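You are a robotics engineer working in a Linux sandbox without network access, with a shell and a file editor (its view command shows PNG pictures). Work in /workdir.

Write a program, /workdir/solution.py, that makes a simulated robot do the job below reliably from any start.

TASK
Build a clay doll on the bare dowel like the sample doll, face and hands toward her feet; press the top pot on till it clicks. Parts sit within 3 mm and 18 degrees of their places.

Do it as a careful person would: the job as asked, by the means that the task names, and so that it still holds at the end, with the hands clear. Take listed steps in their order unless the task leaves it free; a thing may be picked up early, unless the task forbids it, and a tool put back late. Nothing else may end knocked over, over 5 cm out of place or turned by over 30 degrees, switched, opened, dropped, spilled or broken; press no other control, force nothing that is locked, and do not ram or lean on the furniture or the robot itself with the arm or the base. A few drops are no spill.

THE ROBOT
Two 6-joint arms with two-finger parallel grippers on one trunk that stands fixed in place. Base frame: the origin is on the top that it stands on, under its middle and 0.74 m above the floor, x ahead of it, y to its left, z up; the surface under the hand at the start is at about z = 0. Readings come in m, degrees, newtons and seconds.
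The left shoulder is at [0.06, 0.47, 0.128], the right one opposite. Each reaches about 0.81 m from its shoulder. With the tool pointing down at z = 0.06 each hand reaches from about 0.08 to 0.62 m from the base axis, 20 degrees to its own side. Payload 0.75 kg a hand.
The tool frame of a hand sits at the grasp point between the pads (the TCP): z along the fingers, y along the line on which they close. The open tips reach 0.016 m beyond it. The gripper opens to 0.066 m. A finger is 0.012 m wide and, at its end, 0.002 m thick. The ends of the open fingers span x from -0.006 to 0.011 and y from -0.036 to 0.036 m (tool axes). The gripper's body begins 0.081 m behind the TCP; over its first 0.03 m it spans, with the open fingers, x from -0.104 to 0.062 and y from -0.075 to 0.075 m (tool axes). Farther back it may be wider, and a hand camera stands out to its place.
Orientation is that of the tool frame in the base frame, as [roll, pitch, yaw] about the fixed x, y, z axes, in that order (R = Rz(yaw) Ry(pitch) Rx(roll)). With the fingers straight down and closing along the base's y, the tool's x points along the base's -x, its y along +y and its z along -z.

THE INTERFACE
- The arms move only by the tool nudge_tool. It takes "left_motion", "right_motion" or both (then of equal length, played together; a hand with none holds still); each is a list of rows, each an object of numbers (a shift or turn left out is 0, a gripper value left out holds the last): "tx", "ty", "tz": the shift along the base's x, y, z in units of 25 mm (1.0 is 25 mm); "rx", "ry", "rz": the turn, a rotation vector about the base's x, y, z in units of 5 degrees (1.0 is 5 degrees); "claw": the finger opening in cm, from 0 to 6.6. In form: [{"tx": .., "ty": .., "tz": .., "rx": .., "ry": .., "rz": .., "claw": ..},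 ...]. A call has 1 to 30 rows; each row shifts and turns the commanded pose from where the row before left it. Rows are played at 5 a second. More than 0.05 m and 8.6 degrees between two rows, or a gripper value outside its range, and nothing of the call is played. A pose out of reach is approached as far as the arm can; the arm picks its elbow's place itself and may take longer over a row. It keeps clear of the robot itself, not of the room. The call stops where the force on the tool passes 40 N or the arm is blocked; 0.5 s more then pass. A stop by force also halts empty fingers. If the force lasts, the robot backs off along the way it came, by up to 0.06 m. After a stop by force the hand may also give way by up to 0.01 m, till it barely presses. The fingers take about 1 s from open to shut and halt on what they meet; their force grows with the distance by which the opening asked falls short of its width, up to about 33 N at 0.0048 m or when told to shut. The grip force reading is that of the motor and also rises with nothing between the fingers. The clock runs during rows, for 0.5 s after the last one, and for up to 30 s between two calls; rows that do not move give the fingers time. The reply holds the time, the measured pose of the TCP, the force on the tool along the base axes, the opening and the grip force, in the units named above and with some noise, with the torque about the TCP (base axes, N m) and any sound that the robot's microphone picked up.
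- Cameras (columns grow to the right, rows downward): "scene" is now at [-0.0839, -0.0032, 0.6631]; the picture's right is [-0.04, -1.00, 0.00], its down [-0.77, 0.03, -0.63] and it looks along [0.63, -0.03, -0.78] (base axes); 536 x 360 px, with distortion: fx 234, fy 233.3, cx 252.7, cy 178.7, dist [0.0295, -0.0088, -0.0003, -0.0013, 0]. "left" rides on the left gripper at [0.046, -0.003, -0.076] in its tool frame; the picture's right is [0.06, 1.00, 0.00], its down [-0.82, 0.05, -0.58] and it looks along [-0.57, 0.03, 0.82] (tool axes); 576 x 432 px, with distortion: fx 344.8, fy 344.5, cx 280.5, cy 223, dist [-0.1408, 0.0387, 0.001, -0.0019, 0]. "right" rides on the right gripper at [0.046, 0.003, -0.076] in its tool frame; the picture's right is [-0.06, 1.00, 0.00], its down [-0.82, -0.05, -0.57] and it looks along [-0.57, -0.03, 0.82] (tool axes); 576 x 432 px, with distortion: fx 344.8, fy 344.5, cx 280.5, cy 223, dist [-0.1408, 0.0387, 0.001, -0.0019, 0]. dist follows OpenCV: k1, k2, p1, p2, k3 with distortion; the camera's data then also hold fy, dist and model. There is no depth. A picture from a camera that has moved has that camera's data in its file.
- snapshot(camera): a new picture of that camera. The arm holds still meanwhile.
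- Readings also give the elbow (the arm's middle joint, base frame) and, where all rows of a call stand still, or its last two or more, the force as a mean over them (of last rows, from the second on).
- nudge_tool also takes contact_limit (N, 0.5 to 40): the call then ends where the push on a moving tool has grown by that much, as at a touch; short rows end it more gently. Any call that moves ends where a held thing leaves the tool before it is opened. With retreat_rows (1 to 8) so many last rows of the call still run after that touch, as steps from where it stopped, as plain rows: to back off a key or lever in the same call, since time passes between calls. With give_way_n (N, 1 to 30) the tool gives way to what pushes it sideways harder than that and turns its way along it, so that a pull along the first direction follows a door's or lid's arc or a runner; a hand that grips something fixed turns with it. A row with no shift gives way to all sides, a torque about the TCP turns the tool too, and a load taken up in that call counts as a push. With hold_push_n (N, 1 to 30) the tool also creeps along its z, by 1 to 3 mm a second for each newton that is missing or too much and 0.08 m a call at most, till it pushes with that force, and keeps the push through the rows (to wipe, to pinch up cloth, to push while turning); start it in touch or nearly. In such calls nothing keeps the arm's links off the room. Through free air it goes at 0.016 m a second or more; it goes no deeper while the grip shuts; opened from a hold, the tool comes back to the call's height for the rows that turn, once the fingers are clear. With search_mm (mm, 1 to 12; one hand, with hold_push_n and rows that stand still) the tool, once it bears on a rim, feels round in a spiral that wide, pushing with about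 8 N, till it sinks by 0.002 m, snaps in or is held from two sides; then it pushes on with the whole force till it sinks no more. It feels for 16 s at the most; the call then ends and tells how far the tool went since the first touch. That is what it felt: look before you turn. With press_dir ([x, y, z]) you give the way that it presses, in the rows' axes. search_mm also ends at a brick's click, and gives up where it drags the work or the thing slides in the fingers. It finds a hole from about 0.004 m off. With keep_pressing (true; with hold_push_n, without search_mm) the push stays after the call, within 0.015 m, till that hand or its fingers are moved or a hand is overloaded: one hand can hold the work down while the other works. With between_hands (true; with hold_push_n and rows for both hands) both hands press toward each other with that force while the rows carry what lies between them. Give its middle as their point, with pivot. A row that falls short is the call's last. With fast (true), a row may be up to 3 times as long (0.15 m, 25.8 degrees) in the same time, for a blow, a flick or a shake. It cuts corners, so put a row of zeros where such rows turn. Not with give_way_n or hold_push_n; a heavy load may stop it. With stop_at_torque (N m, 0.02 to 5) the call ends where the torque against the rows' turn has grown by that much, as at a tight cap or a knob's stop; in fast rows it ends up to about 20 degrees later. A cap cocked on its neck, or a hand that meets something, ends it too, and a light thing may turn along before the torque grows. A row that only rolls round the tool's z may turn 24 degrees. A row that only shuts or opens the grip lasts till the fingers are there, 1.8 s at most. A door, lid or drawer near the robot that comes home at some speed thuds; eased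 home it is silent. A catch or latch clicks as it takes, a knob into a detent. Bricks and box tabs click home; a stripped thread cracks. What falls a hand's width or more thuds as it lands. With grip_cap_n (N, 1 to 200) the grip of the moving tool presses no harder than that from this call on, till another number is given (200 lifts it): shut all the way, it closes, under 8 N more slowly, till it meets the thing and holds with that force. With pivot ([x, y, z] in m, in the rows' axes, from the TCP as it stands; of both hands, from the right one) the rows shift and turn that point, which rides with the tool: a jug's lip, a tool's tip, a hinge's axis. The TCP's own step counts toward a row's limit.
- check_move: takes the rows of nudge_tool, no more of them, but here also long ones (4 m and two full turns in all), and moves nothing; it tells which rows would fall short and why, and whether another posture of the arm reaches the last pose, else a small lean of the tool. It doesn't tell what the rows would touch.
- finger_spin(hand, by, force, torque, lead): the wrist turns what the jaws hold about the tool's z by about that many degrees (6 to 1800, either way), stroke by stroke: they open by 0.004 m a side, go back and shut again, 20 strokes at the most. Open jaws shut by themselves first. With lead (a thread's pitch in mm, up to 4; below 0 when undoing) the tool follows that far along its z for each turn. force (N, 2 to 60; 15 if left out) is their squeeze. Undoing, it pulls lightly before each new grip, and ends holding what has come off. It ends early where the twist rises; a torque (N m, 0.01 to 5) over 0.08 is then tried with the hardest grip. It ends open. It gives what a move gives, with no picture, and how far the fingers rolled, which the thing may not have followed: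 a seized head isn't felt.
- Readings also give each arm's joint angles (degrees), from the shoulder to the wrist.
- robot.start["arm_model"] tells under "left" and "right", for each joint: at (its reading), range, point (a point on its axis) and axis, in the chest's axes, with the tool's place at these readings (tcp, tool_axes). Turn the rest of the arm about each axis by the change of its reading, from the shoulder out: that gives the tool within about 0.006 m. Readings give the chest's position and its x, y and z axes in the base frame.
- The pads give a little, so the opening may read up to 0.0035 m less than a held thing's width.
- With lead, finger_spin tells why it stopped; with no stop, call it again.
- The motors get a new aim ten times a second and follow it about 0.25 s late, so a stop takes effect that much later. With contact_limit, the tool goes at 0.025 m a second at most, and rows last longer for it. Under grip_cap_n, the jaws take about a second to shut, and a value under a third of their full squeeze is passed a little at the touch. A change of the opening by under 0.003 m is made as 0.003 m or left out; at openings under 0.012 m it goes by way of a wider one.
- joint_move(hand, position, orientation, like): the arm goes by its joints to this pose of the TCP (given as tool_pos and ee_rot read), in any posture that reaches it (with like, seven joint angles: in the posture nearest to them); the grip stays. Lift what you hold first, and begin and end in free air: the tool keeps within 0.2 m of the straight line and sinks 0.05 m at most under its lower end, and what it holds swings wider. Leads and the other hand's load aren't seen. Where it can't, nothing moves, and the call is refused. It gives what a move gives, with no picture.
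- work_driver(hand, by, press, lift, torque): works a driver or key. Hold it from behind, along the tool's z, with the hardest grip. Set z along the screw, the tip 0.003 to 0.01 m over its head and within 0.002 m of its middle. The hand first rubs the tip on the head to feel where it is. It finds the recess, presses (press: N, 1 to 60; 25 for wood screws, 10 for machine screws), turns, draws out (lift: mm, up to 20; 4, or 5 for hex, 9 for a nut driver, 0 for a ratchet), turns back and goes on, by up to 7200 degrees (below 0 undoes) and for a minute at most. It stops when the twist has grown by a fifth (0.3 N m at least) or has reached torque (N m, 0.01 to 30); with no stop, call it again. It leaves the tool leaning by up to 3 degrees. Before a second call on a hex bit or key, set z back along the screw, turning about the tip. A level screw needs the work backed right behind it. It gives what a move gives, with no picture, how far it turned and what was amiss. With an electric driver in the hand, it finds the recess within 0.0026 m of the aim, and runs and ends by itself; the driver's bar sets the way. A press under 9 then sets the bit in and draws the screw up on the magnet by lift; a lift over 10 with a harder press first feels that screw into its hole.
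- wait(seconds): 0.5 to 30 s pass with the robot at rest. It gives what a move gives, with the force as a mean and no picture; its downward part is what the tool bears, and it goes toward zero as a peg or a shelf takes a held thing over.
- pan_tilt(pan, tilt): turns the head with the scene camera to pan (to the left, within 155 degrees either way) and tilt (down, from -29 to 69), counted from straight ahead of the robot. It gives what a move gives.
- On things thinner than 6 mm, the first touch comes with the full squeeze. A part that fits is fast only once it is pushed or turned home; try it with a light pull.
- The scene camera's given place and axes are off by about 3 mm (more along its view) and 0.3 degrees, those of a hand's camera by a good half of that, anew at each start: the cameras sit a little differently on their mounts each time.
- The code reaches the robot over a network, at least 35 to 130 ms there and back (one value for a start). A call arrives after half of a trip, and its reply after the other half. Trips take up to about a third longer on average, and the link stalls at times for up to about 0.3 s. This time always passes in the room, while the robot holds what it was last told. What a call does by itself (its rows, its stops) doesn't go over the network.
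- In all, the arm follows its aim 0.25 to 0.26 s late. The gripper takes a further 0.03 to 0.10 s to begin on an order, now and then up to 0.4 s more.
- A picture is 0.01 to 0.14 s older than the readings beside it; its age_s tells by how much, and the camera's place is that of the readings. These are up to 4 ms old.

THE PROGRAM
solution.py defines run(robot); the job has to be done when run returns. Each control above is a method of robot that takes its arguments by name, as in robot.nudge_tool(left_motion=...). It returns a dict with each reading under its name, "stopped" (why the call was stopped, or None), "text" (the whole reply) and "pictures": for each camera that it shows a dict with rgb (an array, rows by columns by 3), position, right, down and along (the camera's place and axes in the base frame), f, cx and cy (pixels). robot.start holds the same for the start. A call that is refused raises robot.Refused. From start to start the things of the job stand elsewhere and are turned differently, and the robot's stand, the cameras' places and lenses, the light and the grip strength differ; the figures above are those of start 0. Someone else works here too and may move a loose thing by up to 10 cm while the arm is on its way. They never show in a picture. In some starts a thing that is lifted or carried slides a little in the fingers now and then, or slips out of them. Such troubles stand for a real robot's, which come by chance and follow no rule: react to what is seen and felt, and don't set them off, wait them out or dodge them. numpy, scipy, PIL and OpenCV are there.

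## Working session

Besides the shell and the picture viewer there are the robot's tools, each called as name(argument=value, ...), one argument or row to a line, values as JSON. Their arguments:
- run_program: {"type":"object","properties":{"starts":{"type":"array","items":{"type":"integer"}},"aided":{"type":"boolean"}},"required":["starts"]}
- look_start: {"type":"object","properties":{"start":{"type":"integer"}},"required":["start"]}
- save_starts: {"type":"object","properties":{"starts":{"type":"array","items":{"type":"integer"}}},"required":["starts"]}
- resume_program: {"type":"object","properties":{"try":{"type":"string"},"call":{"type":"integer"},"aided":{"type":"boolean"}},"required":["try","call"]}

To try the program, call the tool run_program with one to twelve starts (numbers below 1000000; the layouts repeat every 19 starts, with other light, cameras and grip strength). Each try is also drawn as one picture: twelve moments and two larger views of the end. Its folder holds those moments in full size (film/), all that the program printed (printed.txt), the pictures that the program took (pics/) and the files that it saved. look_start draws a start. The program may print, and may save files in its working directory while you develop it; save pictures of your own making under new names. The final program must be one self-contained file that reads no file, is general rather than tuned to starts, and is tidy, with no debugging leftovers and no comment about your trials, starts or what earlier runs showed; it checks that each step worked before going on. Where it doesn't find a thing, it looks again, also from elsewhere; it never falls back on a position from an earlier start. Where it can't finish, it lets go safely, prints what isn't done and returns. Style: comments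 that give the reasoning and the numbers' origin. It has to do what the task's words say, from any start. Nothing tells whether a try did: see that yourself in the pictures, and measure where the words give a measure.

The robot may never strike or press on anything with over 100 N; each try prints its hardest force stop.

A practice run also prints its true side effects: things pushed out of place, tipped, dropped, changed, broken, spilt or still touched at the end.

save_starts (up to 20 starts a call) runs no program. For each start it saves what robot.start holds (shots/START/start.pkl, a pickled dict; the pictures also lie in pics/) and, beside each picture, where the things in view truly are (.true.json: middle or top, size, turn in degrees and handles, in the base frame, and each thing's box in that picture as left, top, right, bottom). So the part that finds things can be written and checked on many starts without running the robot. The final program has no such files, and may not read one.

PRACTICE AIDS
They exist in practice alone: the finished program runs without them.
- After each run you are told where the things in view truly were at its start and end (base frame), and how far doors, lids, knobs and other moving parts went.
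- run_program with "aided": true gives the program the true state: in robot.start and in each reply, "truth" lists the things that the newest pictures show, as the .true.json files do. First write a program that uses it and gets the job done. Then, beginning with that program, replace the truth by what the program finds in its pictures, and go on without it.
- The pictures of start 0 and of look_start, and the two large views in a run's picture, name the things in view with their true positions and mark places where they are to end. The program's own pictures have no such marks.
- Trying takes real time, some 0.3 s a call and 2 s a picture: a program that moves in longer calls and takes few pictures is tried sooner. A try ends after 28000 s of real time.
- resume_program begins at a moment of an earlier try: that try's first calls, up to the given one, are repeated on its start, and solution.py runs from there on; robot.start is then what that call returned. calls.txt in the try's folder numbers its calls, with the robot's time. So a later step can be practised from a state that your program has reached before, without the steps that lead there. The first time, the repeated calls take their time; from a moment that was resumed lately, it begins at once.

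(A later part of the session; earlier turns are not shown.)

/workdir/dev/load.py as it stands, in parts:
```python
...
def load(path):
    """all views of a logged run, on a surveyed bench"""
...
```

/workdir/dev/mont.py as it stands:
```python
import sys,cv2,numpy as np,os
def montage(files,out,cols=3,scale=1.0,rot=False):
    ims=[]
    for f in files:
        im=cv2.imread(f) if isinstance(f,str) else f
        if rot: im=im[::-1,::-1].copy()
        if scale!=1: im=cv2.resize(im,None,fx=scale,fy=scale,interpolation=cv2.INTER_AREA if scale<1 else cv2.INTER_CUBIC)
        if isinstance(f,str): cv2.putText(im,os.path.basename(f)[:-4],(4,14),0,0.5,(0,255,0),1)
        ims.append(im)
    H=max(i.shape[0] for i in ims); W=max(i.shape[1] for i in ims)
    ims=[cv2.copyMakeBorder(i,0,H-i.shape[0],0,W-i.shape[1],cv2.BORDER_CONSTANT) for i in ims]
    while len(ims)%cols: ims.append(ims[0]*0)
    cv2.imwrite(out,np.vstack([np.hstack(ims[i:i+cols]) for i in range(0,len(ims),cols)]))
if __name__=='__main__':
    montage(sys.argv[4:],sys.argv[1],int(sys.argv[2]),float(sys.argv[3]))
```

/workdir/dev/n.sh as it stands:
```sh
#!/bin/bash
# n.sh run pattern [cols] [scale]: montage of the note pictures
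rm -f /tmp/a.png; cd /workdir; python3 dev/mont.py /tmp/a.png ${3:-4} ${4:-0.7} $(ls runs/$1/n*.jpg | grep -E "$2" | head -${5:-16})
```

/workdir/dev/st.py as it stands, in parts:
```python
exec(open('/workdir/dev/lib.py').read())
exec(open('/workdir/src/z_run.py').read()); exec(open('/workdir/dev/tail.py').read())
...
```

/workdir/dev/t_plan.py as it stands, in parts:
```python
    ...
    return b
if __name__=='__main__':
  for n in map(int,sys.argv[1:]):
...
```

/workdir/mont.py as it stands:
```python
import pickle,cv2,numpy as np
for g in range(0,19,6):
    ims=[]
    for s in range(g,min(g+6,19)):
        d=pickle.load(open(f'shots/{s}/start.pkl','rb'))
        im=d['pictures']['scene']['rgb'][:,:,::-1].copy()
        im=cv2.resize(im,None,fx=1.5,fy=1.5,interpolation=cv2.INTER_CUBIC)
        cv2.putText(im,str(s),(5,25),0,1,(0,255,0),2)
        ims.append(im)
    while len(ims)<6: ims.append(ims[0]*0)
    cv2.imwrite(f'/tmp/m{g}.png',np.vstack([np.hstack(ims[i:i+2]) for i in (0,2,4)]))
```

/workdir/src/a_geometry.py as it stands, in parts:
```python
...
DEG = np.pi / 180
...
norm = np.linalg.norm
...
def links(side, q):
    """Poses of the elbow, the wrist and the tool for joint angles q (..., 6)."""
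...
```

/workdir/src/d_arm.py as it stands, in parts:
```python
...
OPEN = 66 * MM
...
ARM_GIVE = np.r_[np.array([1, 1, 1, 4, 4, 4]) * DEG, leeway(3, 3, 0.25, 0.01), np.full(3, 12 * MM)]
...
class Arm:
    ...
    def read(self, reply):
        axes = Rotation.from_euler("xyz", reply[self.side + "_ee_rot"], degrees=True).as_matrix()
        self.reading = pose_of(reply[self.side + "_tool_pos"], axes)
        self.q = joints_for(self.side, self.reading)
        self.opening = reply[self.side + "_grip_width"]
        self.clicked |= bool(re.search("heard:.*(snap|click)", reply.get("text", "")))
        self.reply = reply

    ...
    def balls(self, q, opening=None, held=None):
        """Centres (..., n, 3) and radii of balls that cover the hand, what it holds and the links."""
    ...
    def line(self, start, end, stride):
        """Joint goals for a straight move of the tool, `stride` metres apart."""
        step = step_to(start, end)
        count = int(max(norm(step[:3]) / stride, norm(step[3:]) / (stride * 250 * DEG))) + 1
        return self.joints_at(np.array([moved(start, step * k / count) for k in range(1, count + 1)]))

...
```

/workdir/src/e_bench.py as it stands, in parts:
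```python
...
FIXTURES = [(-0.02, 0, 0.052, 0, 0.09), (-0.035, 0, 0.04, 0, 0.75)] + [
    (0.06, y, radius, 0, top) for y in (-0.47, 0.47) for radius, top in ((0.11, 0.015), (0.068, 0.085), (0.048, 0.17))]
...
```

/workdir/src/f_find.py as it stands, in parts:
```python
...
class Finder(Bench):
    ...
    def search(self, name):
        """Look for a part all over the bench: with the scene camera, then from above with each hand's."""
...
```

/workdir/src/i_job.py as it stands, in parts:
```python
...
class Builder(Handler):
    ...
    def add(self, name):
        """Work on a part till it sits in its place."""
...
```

```bash
cd /workdir && cat > dev/probe.py <<'P'
exec(open('/workdir/dev/lib.py').read())
import collections
D=pickle.load(open('runs/032_start12/probe.pkl','rb'))
c=collections.Counter(); S=[]
for side,q,text in D:
    m=re.search(r'fall short: row ([\d, ]+) \((row \d+: [^;]*)',text)
    if not m: c[text[:40]]+=1; S.append((side,q,None,'')); continue
    rows=[int(x) for x in m.group(1).split(',')]; why=re.sub(r'row \d+: ','',m.group(2))
    c[why,rows[0]>7]+=1
    if rows[0]>7: S.append((side,q,rows[0]-7,why))
if __name__=='__main__':
    for k,v in c.most_common(): print(v,k)
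    class A(Arm):
        def __init__(s,side): s.side=side; s.errors=np.zeros(len(ARM_GIVE)); s.opening=OPEN
    def gaps(side,q):
        cen,rad=A(side).balls(q); x,y,z=np.moveaxis(cen,-1,0); G=[]
        for cx,cy,r,bot,top in FIXTURES:
            be,ab=np.hypot(x-cx,y-cy)-r,np.maximum(z-top,bot-z)
            G.append(np.hypot(be.clip(0),ab.clip(0))+np.maximum(be,ab).clip(None,0)-rad)
        return np.array(G),cen
    out=[]
    for side,q,k,why in S:
        if k is None: continue
        G,cen=gaps(side,q[k]); f,b=np.unravel_index(G.argmin(),G.shape)
        out.append((f,G.min()*1000,b,cen[b]*1000,links(side,q[k])[2][:3,3]*1000,side,why))
    for f in sorted({o[0] for o in out}):
        g=np.array([o[1] for o in out if o[0]==f]); print('fixture',FIXTURES[f],len(g),np.percentile(g,[0,10,50,90,100]))
    for o in sorted(out,key=lambda o:-o[1])[:40]: print(o[0],'%.0f'%o[1],o[2],o[3].round(),o[4].round(),o[5],o[6])
    g=np.array([gaps(side,q[-1])[0].min()*1000 for side,q,k,why in S if k is None]); print('free',len(g),np.percentile(g,[0,5,10,25,50]))
P
python3 dev/probe.py
```

```text
492 every row is in reach
385 ("the arm would meet the robot's body", True)
23 ("the arm would meet the robot's body", False)
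fixture (-0.02, 0, 0.052, 0, 0.09) 157 [-22.84 -11.78  -3.38  10.69  21.3 ]
fixture (-0.035, 0, 0.04, 0, 0.75) 87 [-43.81 -33.75 -20.01  -5.05   6.71]
fixture (0.06, -0.47, 0.11, 0, 0.015) 76 [ 1.72  9.3  23.55 32.94 39.78]
fixture (0.06, -0.47, 0.068, 0, 0.085) 27 [ 8.96 20.18 32.11 38.4  42.3 ]
fixture (0.06, -0.47, 0.048, 0, 0.17) 10 [-12.21  10.17  23.53  32.85  34.52]
fixture (0.06, 0.47, 0.11, 0, 0.015) 21 [ 5.83 16.07 26.25 32.32 33.12]
fixture (0.06, 0.47, 0.068, 0, 0.085) 5 [25.39 29.48 35.66 36.32 36.36]
fixture (0.06, 0.47, 0.048, 0, 0.17) 2 [ 8.55 11.29 22.23 33.16 35.9 ]
3 42 83 [  18. -353.   95.] [  85. -273.   47.] right the arm would meet the robot's body
3 41 89 [ 175. -430.  101.] [ 205. -338.   40.] right the arm would meet the robot's body
2 40 63 [  21. -342.   47.] [  16. -266.   27.] right the arm would meet the robot's body
2 39 65 [ -11. -350.   40.] [  -8. -317.   55.] right the arm would meet the robot's body
3 38 89 [ 147. -388.   99.] [ 118. -291.   46.] right the arm would meet the robot's body
3 38 37 [ 155. -391.   88.] [ 214. -368.   31.] right the arm would meet the robot's body
2 38 56 [ 168. -400.   48.] [ 195. -379.   65.] right the arm would meet the robot's body
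3 37 75 [  29. -357.  108.] [   0. -302.   48.] right the arm would meet the robot's body
3 37 89 [  23. -356.   89.] [  -3. -260.   32.] right the arm would meet the robot's body
3 36 83 [ 164. -417.  101.] [ 251. -409.   27.] right the arm would meet the robot's body
6 36 94 [116. 380.  79.] [113. 291.  26.] left the arm would meet the robot's body
6 36 37 [161. 415. 110.] [198. 364.  51.] left the arm would meet the robot's body
3 36 94 [ 162. -441.   73.] [ 247. -471.   22.] right the arm would meet the robot's body
7 36 76 [143. 416. 164.] [190. 374.  68.] left the arm would meet the robot's body
3 36 89 [ 171. -433.   99.] [ 245. -385.   25.] right the arm would meet the robot's body
6 36 97 [  7. 380.  91.] [-18. 316.  14.] left the arm would meet the robot's body
6 36 37 [ 25. 358. 104.] [-18. 311.  46.] left the arm would meet the robot's body
2 36 75 [ 148. -367.   61.] [ 215. -326.   26.] right the arm would meet the robot's body
2 35 57 [ 175. -386.   28.] [ 176. -348.   36.] right the arm would meet the robot's body
3 35 37 [ 172. -504.  102.] [ 230. -455.   61.] right the arm would meet the robot's body
3 35 37 [  65. -350.   83.] [  -2. -306.   51.] right the arm would meet the robot's body
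4 35 89 [  55. -373.  162.] [  80. -314.   66.] right the arm would meet the robot's body
3 34 97 [  27. -373.   96.] [  -4. -315.   17.] right the arm would meet the robot's body
3 34 89 [ 164. -419.   99.] [ 251. -389.   30.] right the arm would meet the robot's body
2 34 18 [ 173. -418.   46.] [ 206. -409.   63.] right the arm would meet the robot's body
2 34 21 [ 196. -485.   36.] [ 240. -504.   30.] right the arm would meet the robot's body
5 33 18 [ 12. 349.  42.] [ 11. 315.  57.] left the arm would meet the robot's body
2 33 60 [ 183. -404.   29.] [ 232. -384.   15.] right the arm would meet the robot's body
2 33 24 [ 159. -377.   36.] [ 201. -327.   11.] right the arm would meet the robot's body
4 33 89 [   4. -392.  169.] [  -1. -327.   75.] right the arm would meet the robot's body
5 33 18 [149. 380.  43.] [175. 357.  60.] left the arm would meet the robot's body
5 32 66 [188. 414.  29.] [204. 381.  35.] left the arm would meet the robot's body
5 32 21 [ -6. 347.  27.] [-28. 304.  19.] left the arm would meet the robot's body
3 32 37 [ 136. -387.  105.] [ 181. -334.   55.] right the arm would meet the robot's body
2 32 18 [ -12. -363.   40.] [ -15. -328.   56.] right the arm would meet the robot's body
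2 32 62 [  19. -343.   36.] [  19. -277.   11.] right the arm would meet the robot's body
3 31 75 [ 170. -450.  105.] [ 234. -463.   49.] right the arm would meet the robot's body
5 31 23 [ 33. 339.  34.] [ 24. 282.  11.] left the arm would meet the robot's body
4 31 117 [  11. -365.  191.] [  51. -281.   14.] right the arm would meet the robot's body
2 30 21 [   7. -342.   26.] [ -21. -304.   16.] right the arm would meet the robot's body
free 492 [-22.13   4.38   9.98  23.72  43.63]
```

```bash
cd /workdir && cat > dev/probe2.py <<'P'
import sys; sys.argv=['x']; __name__='m'
exec(open('/workdir/dev/probe.py').read())
class A(Arm):
    def __init__(s,side): s.side=side; s.errors=np.zeros(len(ARM_GIVE)); s.opening=OPEN
C=[];R=[]
for side,q,k,why in S:
    qq=q if k is None else q[:max(k-1,0)]
    if not len(qq): continue
    cen,rad=A(side).balls(qq[-6:]); cen=cen[:,:-9].copy(); rad=rad[:-9]
    if side=='left': cen[...,1]*=-1
    C.append(cen.reshape(-1,3)); R.append(np.tile(rad,len(cen)))
C=np.vstack(C);R=np.concatenate(R)
ims=[]
for cx,cy in((0,0),(0.06,-0.47)):
  row=[]
  for z in (0.015,0.04,0.07,0.1,0.13,0.17):
    im=np.zeros((400,400,3),'u1')
    rr=np.maximum(R,0.006)**2-(C[:,2]-z)**2; m=rr>0
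    for c,r in zip(C[m],np.sqrt(rr[m])): cv2.circle(im,(int(200+(c[0]-cx)*1000),int(200-(c[1]-cy)*1000)),int(max(1,r*1000-(R.min()<0))),(200,200,200),-1)
    for g in range(0,400,50): cv2.line(im,(g,0),(g,400),(0,0,255),1); cv2.line(im,(0,g),(400,g),(0,0,255),1)
    cv2.putText(im,str(z),(5,20),0,.7,(0,255,0),2); row.append(im)
  ims+= [np.hstack(row[:3]),np.hstack(row[3:])]
cv2.imwrite('/tmp/a.png',cv2.resize(np.vstack(ims),None,fx=.8,fy=.8,interpolation=cv2.INTER_AREA))
P
python3 dev/probe2.py
```

```text
(no output)
```

View /tmp/a.png

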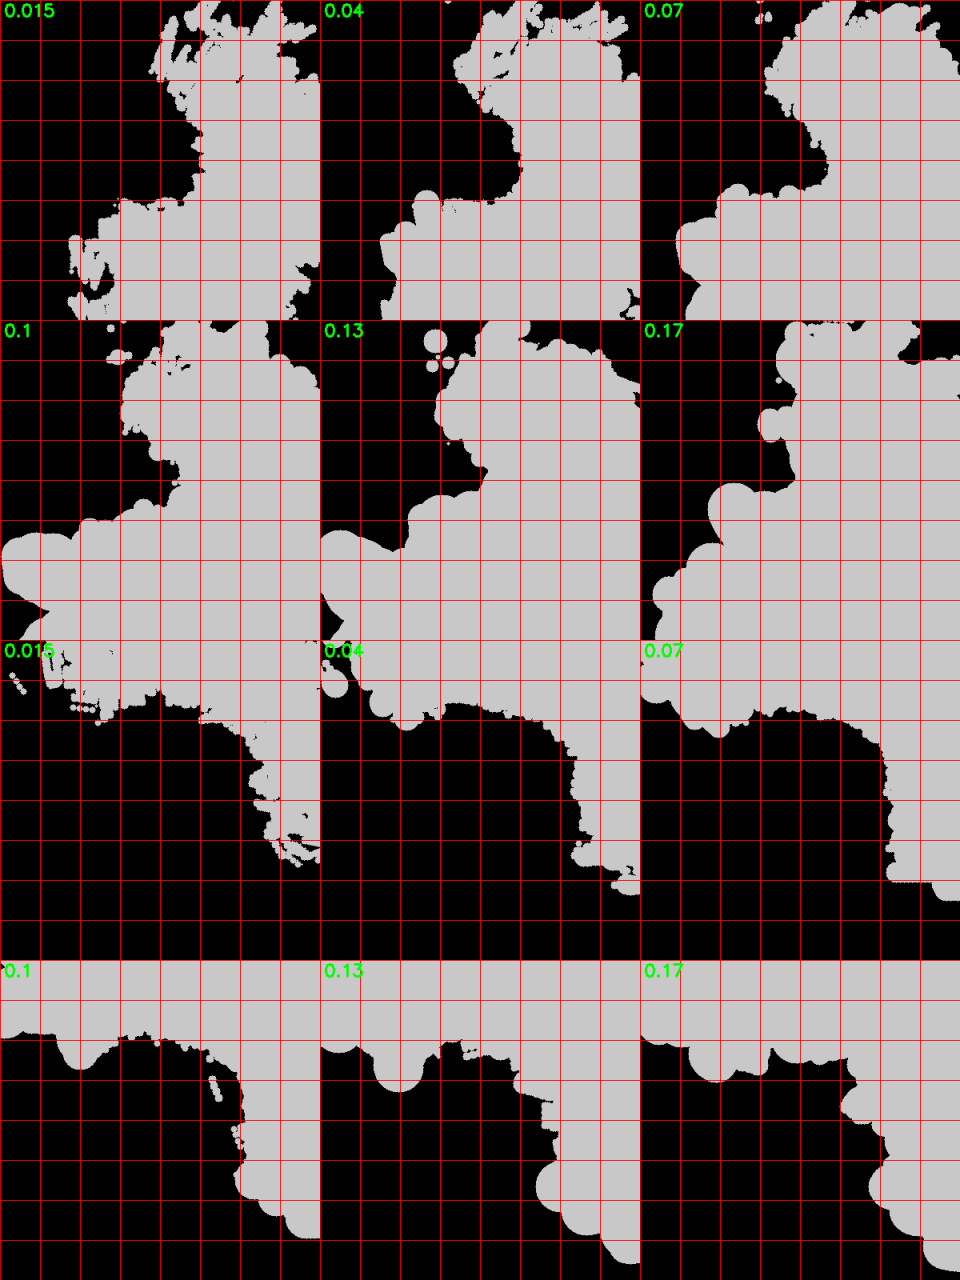

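```bash
cd /workdir && cat > dev/probe3.py <<'P'
import sys; __name__='m'
exec(open('/workdir/dev/probe.py').read())
from scipy.optimize import minimize
class A(Arm):
    def __init__(s,side): s.side=side; s.errors=np.zeros(len(ARM_GIVE)); s.opening=OPEN
X=[];Y=[]
for side,q,k,why in S:
    for j,y in ([(23,0)] if k is None else [(k-1,1)]+([(k-3,0)] if k>=3 else [])):
        cen,rad=A(side).balls(q[j]); cen=cen[:-9].copy(); rad=rad[:-9]
        if side=='left': cen[:,1]*=-1
        X.append(cen); Y.append(y)
X=np.array(X);Y=np.array(Y)
def gap(X,boxes):
    x,y,z=np.moveaxis(X,-1,0); g=1
    for cx,cy,flat,r,top in boxes:
        be=np.hypot((np.abs(x-cx)-flat).clip(0),(np.abs(y-cy)-flat).clip(0))-r; ab=z-top
        g=np.minimum(g,np.hypot(be.clip(0),ab.clip(0))+np.maximum(be,ab).clip(None,0)-rad)
    return g.min(-1)
pole=np.abs(X[:,0,1])<0.24
def fit(m,make,p0):
    def loss(p):
        g=gap(X[m],make(p))*1000; y=Y[m]
        return (np.logaddexp(0,np.where(y,g,-g)/3)*np.where(y,3,1)).mean()
    p=minimize(loss,p0,method='Nelder-Mead',options=dict(maxfev=1500,xatol=3e-4,fatol=1e-4,initial_simplex=np.vstack([p0,p0+0.01*np.eye(len(p0))]))).x
    g=gap(X[m],make(p))*1000; y=Y[m]
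    print(np.array(make(p)).round(3).tolist(),'%.3f'%loss(p)); print('  blocked',np.percentile(g[y==1],[5,50,90,97,100]),'free',np.percentile(g[y==0],[0,3,10,25,50]))
fit(pole,lambda p:[(p[0],0,p[1],p[2],p[3]),(p[4],0,0,p[5],.75)],np.array([0,.03,.02,.07,-.035,.035]))
fit(pole,lambda p:[(p[0],0,0,p[1],p[2]),(p[3],0,0,p[4],.75)],np.array([-.01,.07,.07,-.035,.035]))
fit(~pole,lambda p:[(.06,-.47,p[0],p[1],p[2]),(.06,-.47,0,p[3],p[4])],np.array([.06,.06,.09,.08,.19]))
fit(~pole,lambda p:[(.06,-.47,0,p[0],p[1]),(.06,-.47,0,p[2],p[3]),(.06,-.47,0,p[4],p[5])],np.array([.135,.06,.11,.11,.08,.19]))
P
python3 dev/probe3.py
```

```text
[[-0.004, 0.0, -0.021, 0.09, 0.056], [-0.015, 0.0, 0.0, 0.032, 0.75]] 1.676
  blocked [-26.68  -5.22   1.1   24.05 165.4 ] free [-40.5  -18.59  -6.76   0.04   7.1 ]
[[-0.004, 0.0, 0.0, 0.063, 0.056], [-0.014, 0.0, 0.0, 0.032, 0.75]] 1.679
  blocked [-27.03  -5.62   0.73  23.8  170.78] free [-40.85 -18.9   -7.05  -0.06   7.09]
[[0.06, -0.47, 0.014, 0.103, 0.085], [0.06, -0.47, 0.0, 0.041, 0.204]] 0.678
  blocked [-15.65  -4.74   0.07   1.63   3.56] free [-15.47  -9.47  -5.28  -0.63   5.47]
[[0.06, -0.47, 0.0, 0.125, 0.051], [0.06, -0.47, 0.0, 0.114, 0.102], [0.06, -0.47, 0.0, 0.034, 0.243]] 0.656
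  blocked [-14.75  -5.94   0.58   2.8    4.82] free [-14.2   -9.86  -4.98  -0.19   5.05]
```

```bash
cd /workdir && cat > dev/probe4.py <<'P'
import sys; __name__='m'
exec(open('/workdir/dev/probe.py').read())
class A(Arm):
    def __init__(s,side): s.side=side; s.errors=np.zeros(len(ARM_GIVE)); s.opening=OPEN
F=[(-0.005,0,0.065,0,0.06),(-0.02,0,0.04,0,0.75)]+[(0.06,y,r,0,t) for y in(-.47,.47) for r,t in((0.125,0.05),(0.115,0.1),(0.05,0.2))]
def gaps(side,q):
    cen,rad=A(side).balls(q); x,y,z=np.moveaxis(cen,-1,0); G=[]
    for cx,cy,r,bot,top in F:
        be,ab=np.hypot(x-cx,y-cy)-r,np.maximum(z-top,bot-z)
        G.append(np.hypot(be.clip(0),ab.clip(0))+np.maximum(be,ab).clip(None,0)-rad)
    return np.array(G),cen
out=[]
for side,q,k,why in S:
    if k is None: continue
    G,cen=gaps(side,q[k-1]); f,b=np.unravel_index(G.argmin(),G.shape)
    out.append((f,G.min()*1000,b,cen[b]*1000,links(side,q[k-1])[2][:3,3]*1000,side,(q[k-1]/DEG).round(),k))
print(np.percentile([o[1] for o in out],[0,10,50,90,97]))
for o in sorted(out,key=lambda o:-o[1])[:14]: print(o[0],'%.0f'%o[1],o[2],o[3].round(),o[4].round(),*o[5:])
g=np.array([gaps(side,q[-1])[0].min()*1000 for side,q,k,why in S if k is None]); print('free',len(g),np.percentile(g,[0,5,10,25,50]))
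P
python3 dev/probe4.py
```

```text
[-55.22 -29.5   -8.06  -2.14   1.45]
1 9 96 [ 26. -22.  95.] [ 79. -54.  13.] right [ 88.  23. 102.  -1.  56. 115.] 23
3 5 71 [  -8. -371.   97.] [ -10. -314.   59.] right [117. -25. 149.  -3.  58. 127.] 12
1 4 94 [26.  2. 96.] [99. 21. 25.] right [ 90.  33.  81. -12.  65.  89.] 20
6 3 36 [154. 373.  85.] [207. 374.  18.] left [ -37.  -16.  152.    5.   47. -135.] 22
3 3 74 [ -20. -361.  103.] [  -1. -311.   37.] right [124. -15. 147. -13.  59. 142.] 15
3 3 36 [ 189. -432.   95.] [ 187. -379.   29.] right [  29.  -17.  151.    7.   55. -153.] 18
6 2 74 [187. 428. 105.] [207. 379.  38.] left [-27. -20. 150.  -5.  53. 135.] 16
1 2 117 [ 60. -20. 223.] [ 93. -49.  28.] left [-90.  34.  80.  11.  58. -55.] 16
1 2 76 [ 31. -25. 132.] [  48. -113.   61.] right [  82.   35.   84.   18.  105. -158.] 10
2 2 37 [ 177. -389.   58.] [ 172. -311.   21.] right [  16.    3.  148.   42.   63. -152.] 12
2 2 33 [ 180. -433.   51.] [ 200. -380.   12.] right [  19.   -8.  148.   14.   54. -150.] 19
3 1 74 [  -6. -354.   93.] [  20. -308.   27.] right [107. -19. 152.  -3.  50. 142.] 16
6 1 75 [ -7. 360. 113.] [ 41. 332.  47.] left [-98. -33. 156.  -0.  56.   7.] 14
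5 1 28 [144. 376.  46.] [181. 383.  52.] left [ -43.  -22.  149.    6.   63. -154.] 12
free 492 [-24.6   -9.25  -4.93   3.17  19.57]
```

```bash
cd /workdir && grep -E "posed bodice|TROUBLE" runs/028_start6/notes.txt | head -6; dev/n.sh 028_start6 posed_bodice 2 1 2; python3 - <<'P'
import pickle,glob,json,numpy as np
np.set_printoptions(precision=2,suppress=True)
for d in pickle.load(open('runs/028_start6/dump.pkl','rb')):
    if d[1]=='posed' and d[2]=='bodice': print(d[0]); print(d[3])
for s in range(19):
    T=json.load(open(glob.glob(f'shots/{s}/pics/*scene.true.json')[0]))
    T=T['things'] if isinstance(T,dict) and 'things' in T else T
    print(s,[(t['name'],t['tilt'],t['centre']) for t in T if t.get('tilt',0)>1])
P
cat runs/02[68]_*/notes.txt | awk '$2=="fits"' | wc -l
```

```text
144 posed bodice 0.67 [479.4 -210.6 14.2] tilt 86.9 yaw -65 moved [2.9 -2.7 -5.2 -7.4 -7.0 3.0] TRUE [499.0 -206.0 20.0] tilt 82 yaw -144
144 TROUBLE bodice no way to grip the bodice
154 posed bodice 0.79 [480.3 -209.7 12.0] tilt 82.1 yaw -71 moved [2.4 8.6 -7.5 -10.9 -18.6 -20.5] TRUE [499.0 -206.0 20.0] tilt 82 yaw -144
154 TROUBLE bodice no way to grip the bodice
164 posed bodice 0.81 [480.3 -210.0 11.8] tilt 81.7 yaw -71 moved [2.3 8.3 -7.6 -10.5 -18.9 -20.5] TRUE [499.0 -206.0 20.0] tilt 82 yaw -144
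164 TROUBLE bodice no way to grip the bodice
144
[[ 0.32  0.33  0.89  0.48]
 [-0.7  -0.55  0.46 -0.21]
 [ 0.64 -0.77  0.05  0.01]
 [ 0.    0.    0.    1.  ]]
154
[[ 0.22  0.44  0.87  0.48]
 [-0.61 -0.63  0.47 -0.21]
 [ 0.76 -0.64  0.14  0.01]
 [ 0.    0.    0.    1.  ]]
164
[[ 0.21  0.45  0.87  0.48]
 [-0.62 -0.63  0.48 -0.21]
 [ 0.76 -0.64  0.14  0.01]
 [ 0.    0.    0.    1.  ]]
174
[[ 0.22  0.45  0.87  0.48]
 [-0.62 -0.63  0.48 -0.21]
 [ 0.76 -0.64  0.14  0.01]
 [ 0.    0.    0.    1.  ]]
184
[[ 0.21  0.45  0.87  0.48]
 [-0.62 -0.63  0.47 -0.21]
 [ 0.76 -0.64  0.14  0.01]
 [ 0.    0.    0.    1.  ]]
194
[[ 0.21  0.45  0.87  0.48]
 [-0.62 -0.63  0.48 -0.21]
 [ 0.76 -0.64  0.14  0.01]
 [ 0.    0.    0.    1.  ]]
204
[[ 0.21  0.45  0.87  0.48]
 [-0.62 -0.63  0.48 -0.21]
 [ 0.76 -0.64  0.14  0.01]
 [ 0.    0.    0.    1.  ]]
214
[[ 0.22  0.45  0.87  0.48]
 [-0.62 -0.63  0.48 -0.21]
 [ 0.76 -0.64  0.14  0.01]
 [ 0.    0.    0.    1.  ]]
224
[[ 0.21  0.45  0.87  0.48]
 [-0.62 -0.63  0.48 -0.21]
 [ 0.76 -0.64  0.14  0.01]
 [ 0.    0.    0.    1.  ]]
234
[[ 0.21  0.45  0.87  0.48]
 [-0.62 -0.63  0.48 -0.21]
 [ 0.76 -0.64  0.14  0.01]
 [ 0.    0.    0.    1.  ]]
0 [('doll skirt', 18, [0.274, -0.205, 0.025])]
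1 [('doll skirt', 10, [0.397, -0.115, 0.022])]
2 []
3 []
4 [('doll skirt', 11, [0.259, -0.165, 0.022])]
5 [('doll skirt', 18, [0.327, 0.08, 0.025])]
6 [('doll bodice', 82, [0.499, -0.206, 0.02])]
7 [('doll skirt', 13, [0.386, -0.142, 0.023])]
8 []
9 [('doll frill', 16, [0.432, -0.132, 0.02])]
10 []
11 []
12 []
13 [('doll skirt', 12, [0.161, -0.16, 0.022])]
14 [('doll head', 2, [0.219, 0.131, 0.018]), ('large water pot', 16, [0.212, -0.13, 0.019])]
15 []
16 [('doll frill', 22, [0.326, -0.085, 0.022])]
17 [('doll skirt', 11, [0.442, -0.148, 0.022])]
18 []
1045
```

View /tmp/a.png

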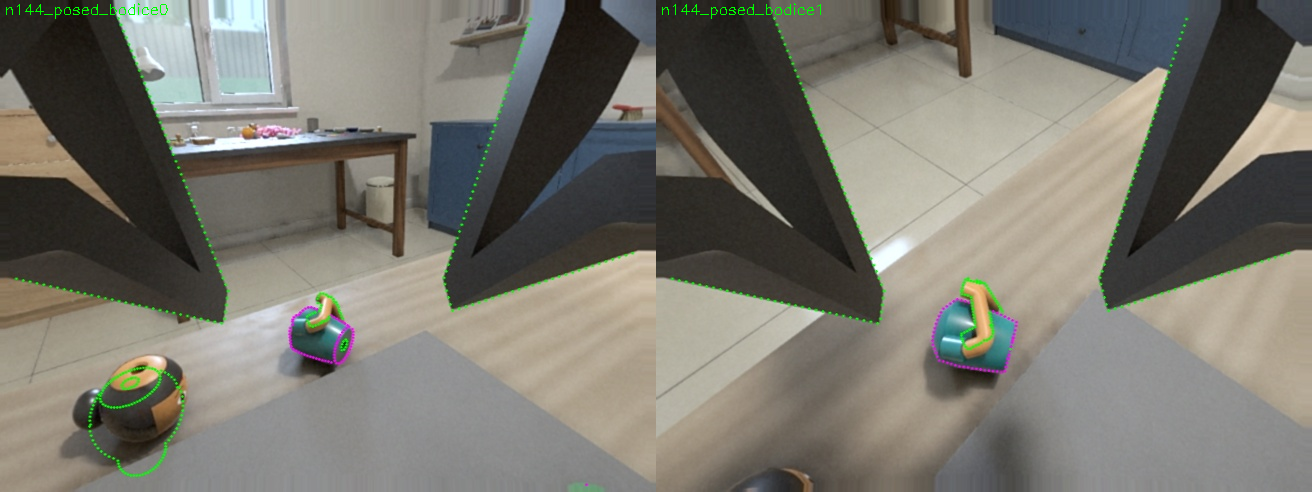

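```bash
cd /workdir && cat dev/ent.py; cat > dev/ent2.py <<'P'
import pickle,sys,glob,re,numpy as np
np.set_printoptions(precision=1,suppress=True,linewidth=200)
TN={'skirt':'doll skirt','frill':'doll frill','bodice':'doll bodice','necklace':'doll necklace','head':'doll head','pad':'pot pad','large pot':'large water pot','small pot':'small water pot'}
H=dict(zip(TN,[34,28,36,9,36,9,32,25])); R={}
for d in sorted(sum((glob.glob('runs/'+p+'_*') for p in sys.argv[1:]),[])):
    try: L=pickle.load(open(d+'/log.pkl','rb')); D=pickle.load(open(d+'/dump.pkl','rb'))
    except Exception: continue
    lines=open(d+'/notes.txt').read().split('\n'); n={}; s=''
    for l in lines:
        m=re.match(r'(\d+) centred (\D+) ',l)
        if m: n[m.group(2)]=n.get(m.group(2),0)+.5
    # estimate error at the last sight before each first attempt
    seen=set()
    for l in lines:
        m=re.match(r'(\d+) centred (\D+) ',l)
        if not m or m.group(2) in seen: continue
        name=m.group(2); seen.add(name); k=int(m.group(1))
        h=[e for e in D if e[1]=='held' and e[2]==name and e[0]<=k][-1]; st=[e for e in D if e[1]=='dowel' and e[0]<=k][-1]
        T={t['name']:t for t in L[h[0]][2].get('truth') or []}
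        if TN[name] not in T: continue
        S=[t for j in range(k) for t in (L[j][2].get('truth') or []) if t['name']=='doll stand'][-1]
        P=h[6]@h[3]; c=P[:3,3]+P[:3,2]*H[name]/2000+P[:3,0]*{'head':-.0065,'bodice':.0055}.get(name,0)
        e=((c-st[3][:3,3])[:2]-(np.array(T[TN[name]]['centre'])-S['centre'])[:2])*1000
        hd=h[6][:2,2]/np.linalg.norm(h[6][:2,2]); al,ac=e@hd,e@[-hd[1],hd[0]]
        R.setdefault(name,[]).append((al,ac,n[name],T[TN[name]]['tilt']))
for k,v in R.items():
    v=np.array(v); print(k,'mean',v[:,:2].mean(0),'sd',v[:,:2].std(0)); print('   along',v[:,0]); print('   across',v[:,1]); print('   tries',v[:,2]); print('   tilt',v[:,3])
P
python3 dev/ent2.py 026 028
```

```text
import pickle,sys,numpy as np,re
np.set_printoptions(precision=1,suppress=True,linewidth=200)
TN={'skirt':'doll skirt','frill':'doll frill','bodice':'doll bodice','necklace':'doll necklace','head':'doll head','pad':'pot pad','large pot':'large water pot','small pot':'small water pot'}
for run in sys.argv[2:]:
    log=pickle.load(open(f'/workdir/runs/{run}/log.pkl','rb')); print(run)
    for l in open(f'/workdir/runs/{run}/notes.txt'):
        m=re.match(r'(\d+) entered (.*?) (\[.*)',l)
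        if not m or not re.search(sys.argv[1],m[2]): continue
        k=int(m[1]); T={t['name']:t for t in log[k][2].get('truth',[])}; p,s=T.get(TN[m[2]]),T.get('doll stand')
        F=lambda j:np.array(log[j][2]['right_contact_force'])
        print(k,m[2],m[3],'F',F(k-2),F(k-1),'true off',(np.array(p['centre'])-s['centre'])[:2]*1000 if p and s else None,'foot',p['foot_top_z'],'tilt',p['tilt'],'stand',s and (s['centre'],s['tilt']))
skirt mean [-1.1  0.1] sd [0.6 0.4]
   along [-1.1 -0.6 -0.8 -0.8 -1.2 -1.5 -1.9 -1.6 -1.3 -1.5 -1.4 -0.4 -1.3 -0.2 -0.2 -2.2]
   across [-0.1 -0.   0.   0.2  0.6  0.6 -0.2 -0.8  0.5 -0.   0.8  0.   0.2  0.1  0.3 -0.7]
   tries [1. 1. 1. 1. 1. 1. 1. 1. 1. 1. 1. 1. 1. 1. 1. 3.]
   tilt [3. 1. 3. 3. 2. 3. 2. 3. 2. 2. 2. 0. 3. 2. 3. 4.]
frill mean [-1.1 -0. ] sd [0.6 0.6]
   along [ 0.2 -1.3 -1.8 -0.7 -1.8  0.2 -1.3 -1.1 -1.  -0.9 -1.8 -1.2 -1.4 -1.2 -1.8 -0.8]
   across [ 0.6 -0.7 -0.6 -0.   1.4 -0.4 -0.5  0.1 -0.7  0.6 -0.3 -0.5 -0.1  0.7 -0.1  0.4]
   tries [1. 1. 1. 1. 1. 1. 1. 1. 1. 1. 3. 1. 1. 1. 1. 1.]
   tilt [0. 0. 0. 1. 0. 1. 0. 0. 1. 1. 0. 1. 0. 0. 0. 0.]
bodice mean [-0.4  0.6] sd [0.5 0.8]
   along [-0.5  0.3 -0.7 -0.7 -0.3  0.3  0.7 -0.2 -0.1 -1.4 -0.8 -0.2 -0.1 -0.9 -1. ]
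   across [ 0.   0.   0.5  0.9  2.4  0.2  0.5  1.3 -0.  -0.9  1.4  0.1  0.   1.2  0.8]
   tries [1. 1. 1. 1. 1. 1. 1. 1. 1. 1. 1. 1. 1. 1. 1.]
   tilt [0. 0. 0. 1. 0. 1. 0. 1. 0. 1. 1. 1. 1. 0. 1.]
necklace mean [-0.6  0.3] sd [1.  0.6]
   along [-1.8  0.5 -1.   0.8 -0.7  0.  -0.5 -1.1 -0.8 -3.1  0.6 -0.1 -0.6 -1.3 -0.4]
   across [ 1.5  0.2 -0.1 -0.6  0.9 -0.3  1.   0.5  0.2  1.   0.7 -0.8 -0.2  0.3  0.1]
   tries [1. 1. 1. 1. 1. 1. 1. 1. 1. 1. 1. 1. 1. 1. 1.]
   tilt [1. 0. 0. 0. 0. 0. 0. 0. 0. 1. 0. 0. 0. 0. 0.]
head mean [-0.4  0.2] sd [0.9 0.8]
   along [-1.3 -0.4 -1.5 -0.8  0.1  1.8 -1.5 -0.8 -0.4  1.2 -0.5 -0.  -1.1 -1. ]
   across [ 0.   0.1  0.2  1.3 -0.4 -0.4  0.1  1.3 -0.2  0.1  0.5 -1.9  1.4  0.3]
   tries [1. 1. 1. 1. 1. 1. 1. 1. 1. 2. 1. 1. 1. 1.]
   tilt [0. 1. 1. 1. 0. 0. 0. 0. 0. 0. 0. 0. 1. 2.]
pad mean [0.2 0.2] sd [2.1 0.8]
   along [ 2.2  0.2  1.7  2.1 -3.3 -2.2 -0.2  3.5 -1.1  0.8  0.6  1.3 -4.1  1.9]
   across [ 0.8  0.4 -0.4  0.3 -0.2  0.1  0.5 -1.1  0.4  0.5  0.  -1.3  2.4  0.4]
   tries [1. 1. 1. 1. 1. 1. 1. 1. 1. 1. 1. 1. 3. 1.]
   tilt [1. 3. 3. 4. 1. 1. 1. 2. 2. 2. 3. 2. 1. 1.]
large pot mean [-1.   0.1] sd [0.7 0.7]
   along [-1.3 -1.5 -0.4 -1.5 -1.1  0.2 -1.5 -0.5 -1.6 -0.2 -2.  -0.2 -0.3 -1.8]
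   across [-0.4  0.  -0.3  0.2  0.4 -0.3  1.   0.2 -0.1  0.6 -1.  -1.1  1.3  0.6]
   tries [1. 1. 1. 1. 1. 1. 6. 1. 1. 1. 3. 1. 1. 1.]
   tilt [0. 0. 1. 2. 1. 1. 0. 0. 1. 1. 0. 1. 0. 1.]
small pot mean [-1.2  0.1] sd [0.8 0.6]
   along [-1.8 -2.3 -0.7 -1.9 -1.  -1.2 -0.3 -0.  -1.5  0.1 -1.9 -2.3]
   across [ 1.  -0.7  0.3  0.7 -0.9  0.7 -0.9  0.6 -0.1 -0.1  0.3  0.4]
   tries [1. 1. 1. 1. 1. 1. 1. 1. 1. 1. 1. 1.]
   tilt [0. 1. 0. 1. 0. 0. 0. 3. 0. 1. 0. 0.]
```

```bash
cd /workdir && cp -r src src_bak6 && for r in runs/02[68]_*; do grep -E "entered large|rel large" $r/notes.txt | awk -v r=$r 'BEGIN{printf "%s:",substr(r,6)} $2=="entered"{gsub(/[\[\]]/,""); printf " (%s %.0fN %.0f°)",$7,$8,$9} $2=="rel"{gsub(/[\[\]]/,""); printf " REL z%s t%s,%s",$7,$8,$9} END{print ""}'; done | cut -c1-420
```

```text
026_start0: (-2.4 1N 0°) (-2.6 4N 0°) (-2.7 5N 1°) (-2.7 7N 0°) (-2.5 9N 0°) (-2.1 11N 0°) (-4.9 13N 0°) (-5.4 14N 1°) (-5.7 15N 2°) REL z39.0 t-3.1,0.7 REL z-0.2 t-1.9,0.2
026_start1:
026_start12:
026_start2: (-3.0 3N 1°) (-3.0 5N 1°) (-3.1 8N 1°) (-3.2 11N 2°) (-5.3 14N 3°) (-5.6 15N 5°) (-6.0 15N 5°) REL z40.0 t4.7,10.7 REL z-0.3 t-1.4,0.6
026_start4: (-1.5 2N 0°) (-2.2 5N 0°) (-4.1 7N 0°) (-4.5 8N 0°) (-6.9 10N 0°) REL z-0.0 t-0.9,0.0 REL z0.1 t-0.8,-0.3
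026_start5: (-2.7 2N 0°) (-2.8 4N 0°) (-2.7 7N 0°) (-2.9 9N 0°) (-3.3 11N 1°) (-3.7 13N 0°) (-3.5 15N 0°) REL z41.2 t-1.5,0.8 REL z-0.0 t0.7,1.7
026_start6:
026_start7: (-2.2 2N 1°) (-2.7 5N 2°) (-3.2 6N 2°) (-3.2 8N 2°) (-3.3 10N 2°) (-3.9 12N 2°) (-4.2 14N 2°) (-4.4 15N 2°) REL z39.6 t-1.9,3.0 REL z-0.5 t0.8,0.4
028_start1: (-2.8 1N 0°) (-3.3 3N 0°) (-4.6 5N 0°) (-4.8 7N 0°) (-5.6 9N 0°) (-5.7 11N 0°) (-6.1 13N 0°) (-6.7 15N 0°) REL z37.7 t-1.7,0.6 REL z-0.3 t-1.7,-0.3
028_start10: (-2.1 2N 0°) (-2.0 4N 0°) (-2.2 6N 0°) (-2.2 8N 0°) (-2.2 11N 0°) (-2.0 13N 0°) (-2.2 15N 1°) (-2.2 15N 1°) (-0.3 3N 0°) (0.3 2N 0°) (0.3 3N 0°) (0.4 3N 1°) (0.7 3N 0°) (-0.0 2N 1°) (0.1 3N 1°) (-3.4 0N 11°) REL z36.4 t-5.8,12.2 REL z37.6 t-3.8,6.1 REL z37.8 t-0.1,12.7 REL z37.0 t1.8,2.4 REL z36.9 t2.7,2.4 REL z34.0 t-10.3,6.1 REL z33.5 t-10.0,5.3
028_start11: (-2.8 1N 1°) (-4.1 3N 0°) (-4.2 5N 0°) (-4.0 7N 0°) (-4.7 9N 0°) (-5.1 11N 0°) (-6.2 13N 0°) (-6.6 15N 0°) REL z39.0 t-1.5,-0.3 REL z-0.4 t-1.7,-0.6
028_start12: (-2.5 1N 1°) (-3.2 5N 0°) (-3.3 7N 0°) (-3.7 10N 0°) (-4.8 12N 0°) (-5.1 14N 0°) (-5.6 15N 0°) REL z39.9 t-1.2,-0.3 REL z-0.5 t-1.4,0.0
028_start13: (-3.4 1N 2°) (-4.1 3N 2°) (-4.3 5N 2°) (-4.8 6N 2°) (-5.0 8N 2°) (-5.9 10N 2°) (-6.2 11N 2°) (-6.6 14N 2°) REL z38.5 t-1.2,1.0 REL z-0.3 t-2.0,-0.1
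028_start14: (0.2 3N 1°) (0.2 3N 1°) (0.3 3N 0°) (0.1 3N 0°) (-3.1 1N 1°) (-4.8 3N 0°) (-4.9 4N 0°) (-5.4 7N 1°) (-6.4 9N 0°) (-6.8 11N 0°) REL z36.5 t-1.1,1.5 REL z-0.4 t-1.7,0.5
028_start17: (-3.2 1N 0°) (-3.3 3N 0°) (-4.3 6N 0°) (-4.6 7N 0°) (-5.2 10N 0°) (-5.7 12N 0°) (-6.9 14N 0°) REL z38.3 t-1.4,-0.1 REL z-0.1 t-1.0,-0.5
028_start18: (-3.3 2N 0°) (-3.3 4N 0°) (-3.3 7N 0°) (-4.8 10N 0°) (-5.1 12N 0°) (-5.8 14N 1°) (-5.8 15N 1°) REL z39.9 t-1.5,0.9 REL z-0.4 t-1.5,0.4
028_start6:
028_start8: (-2.8 1N 1°) (-3.4 4N 0°) (-4.5 5N 0°) (-6.2 7N 0°) (-7.0 9N 0°) REL z28.1 t4.2,2.9 REL z-0.1 t-1.0,-0.4
```

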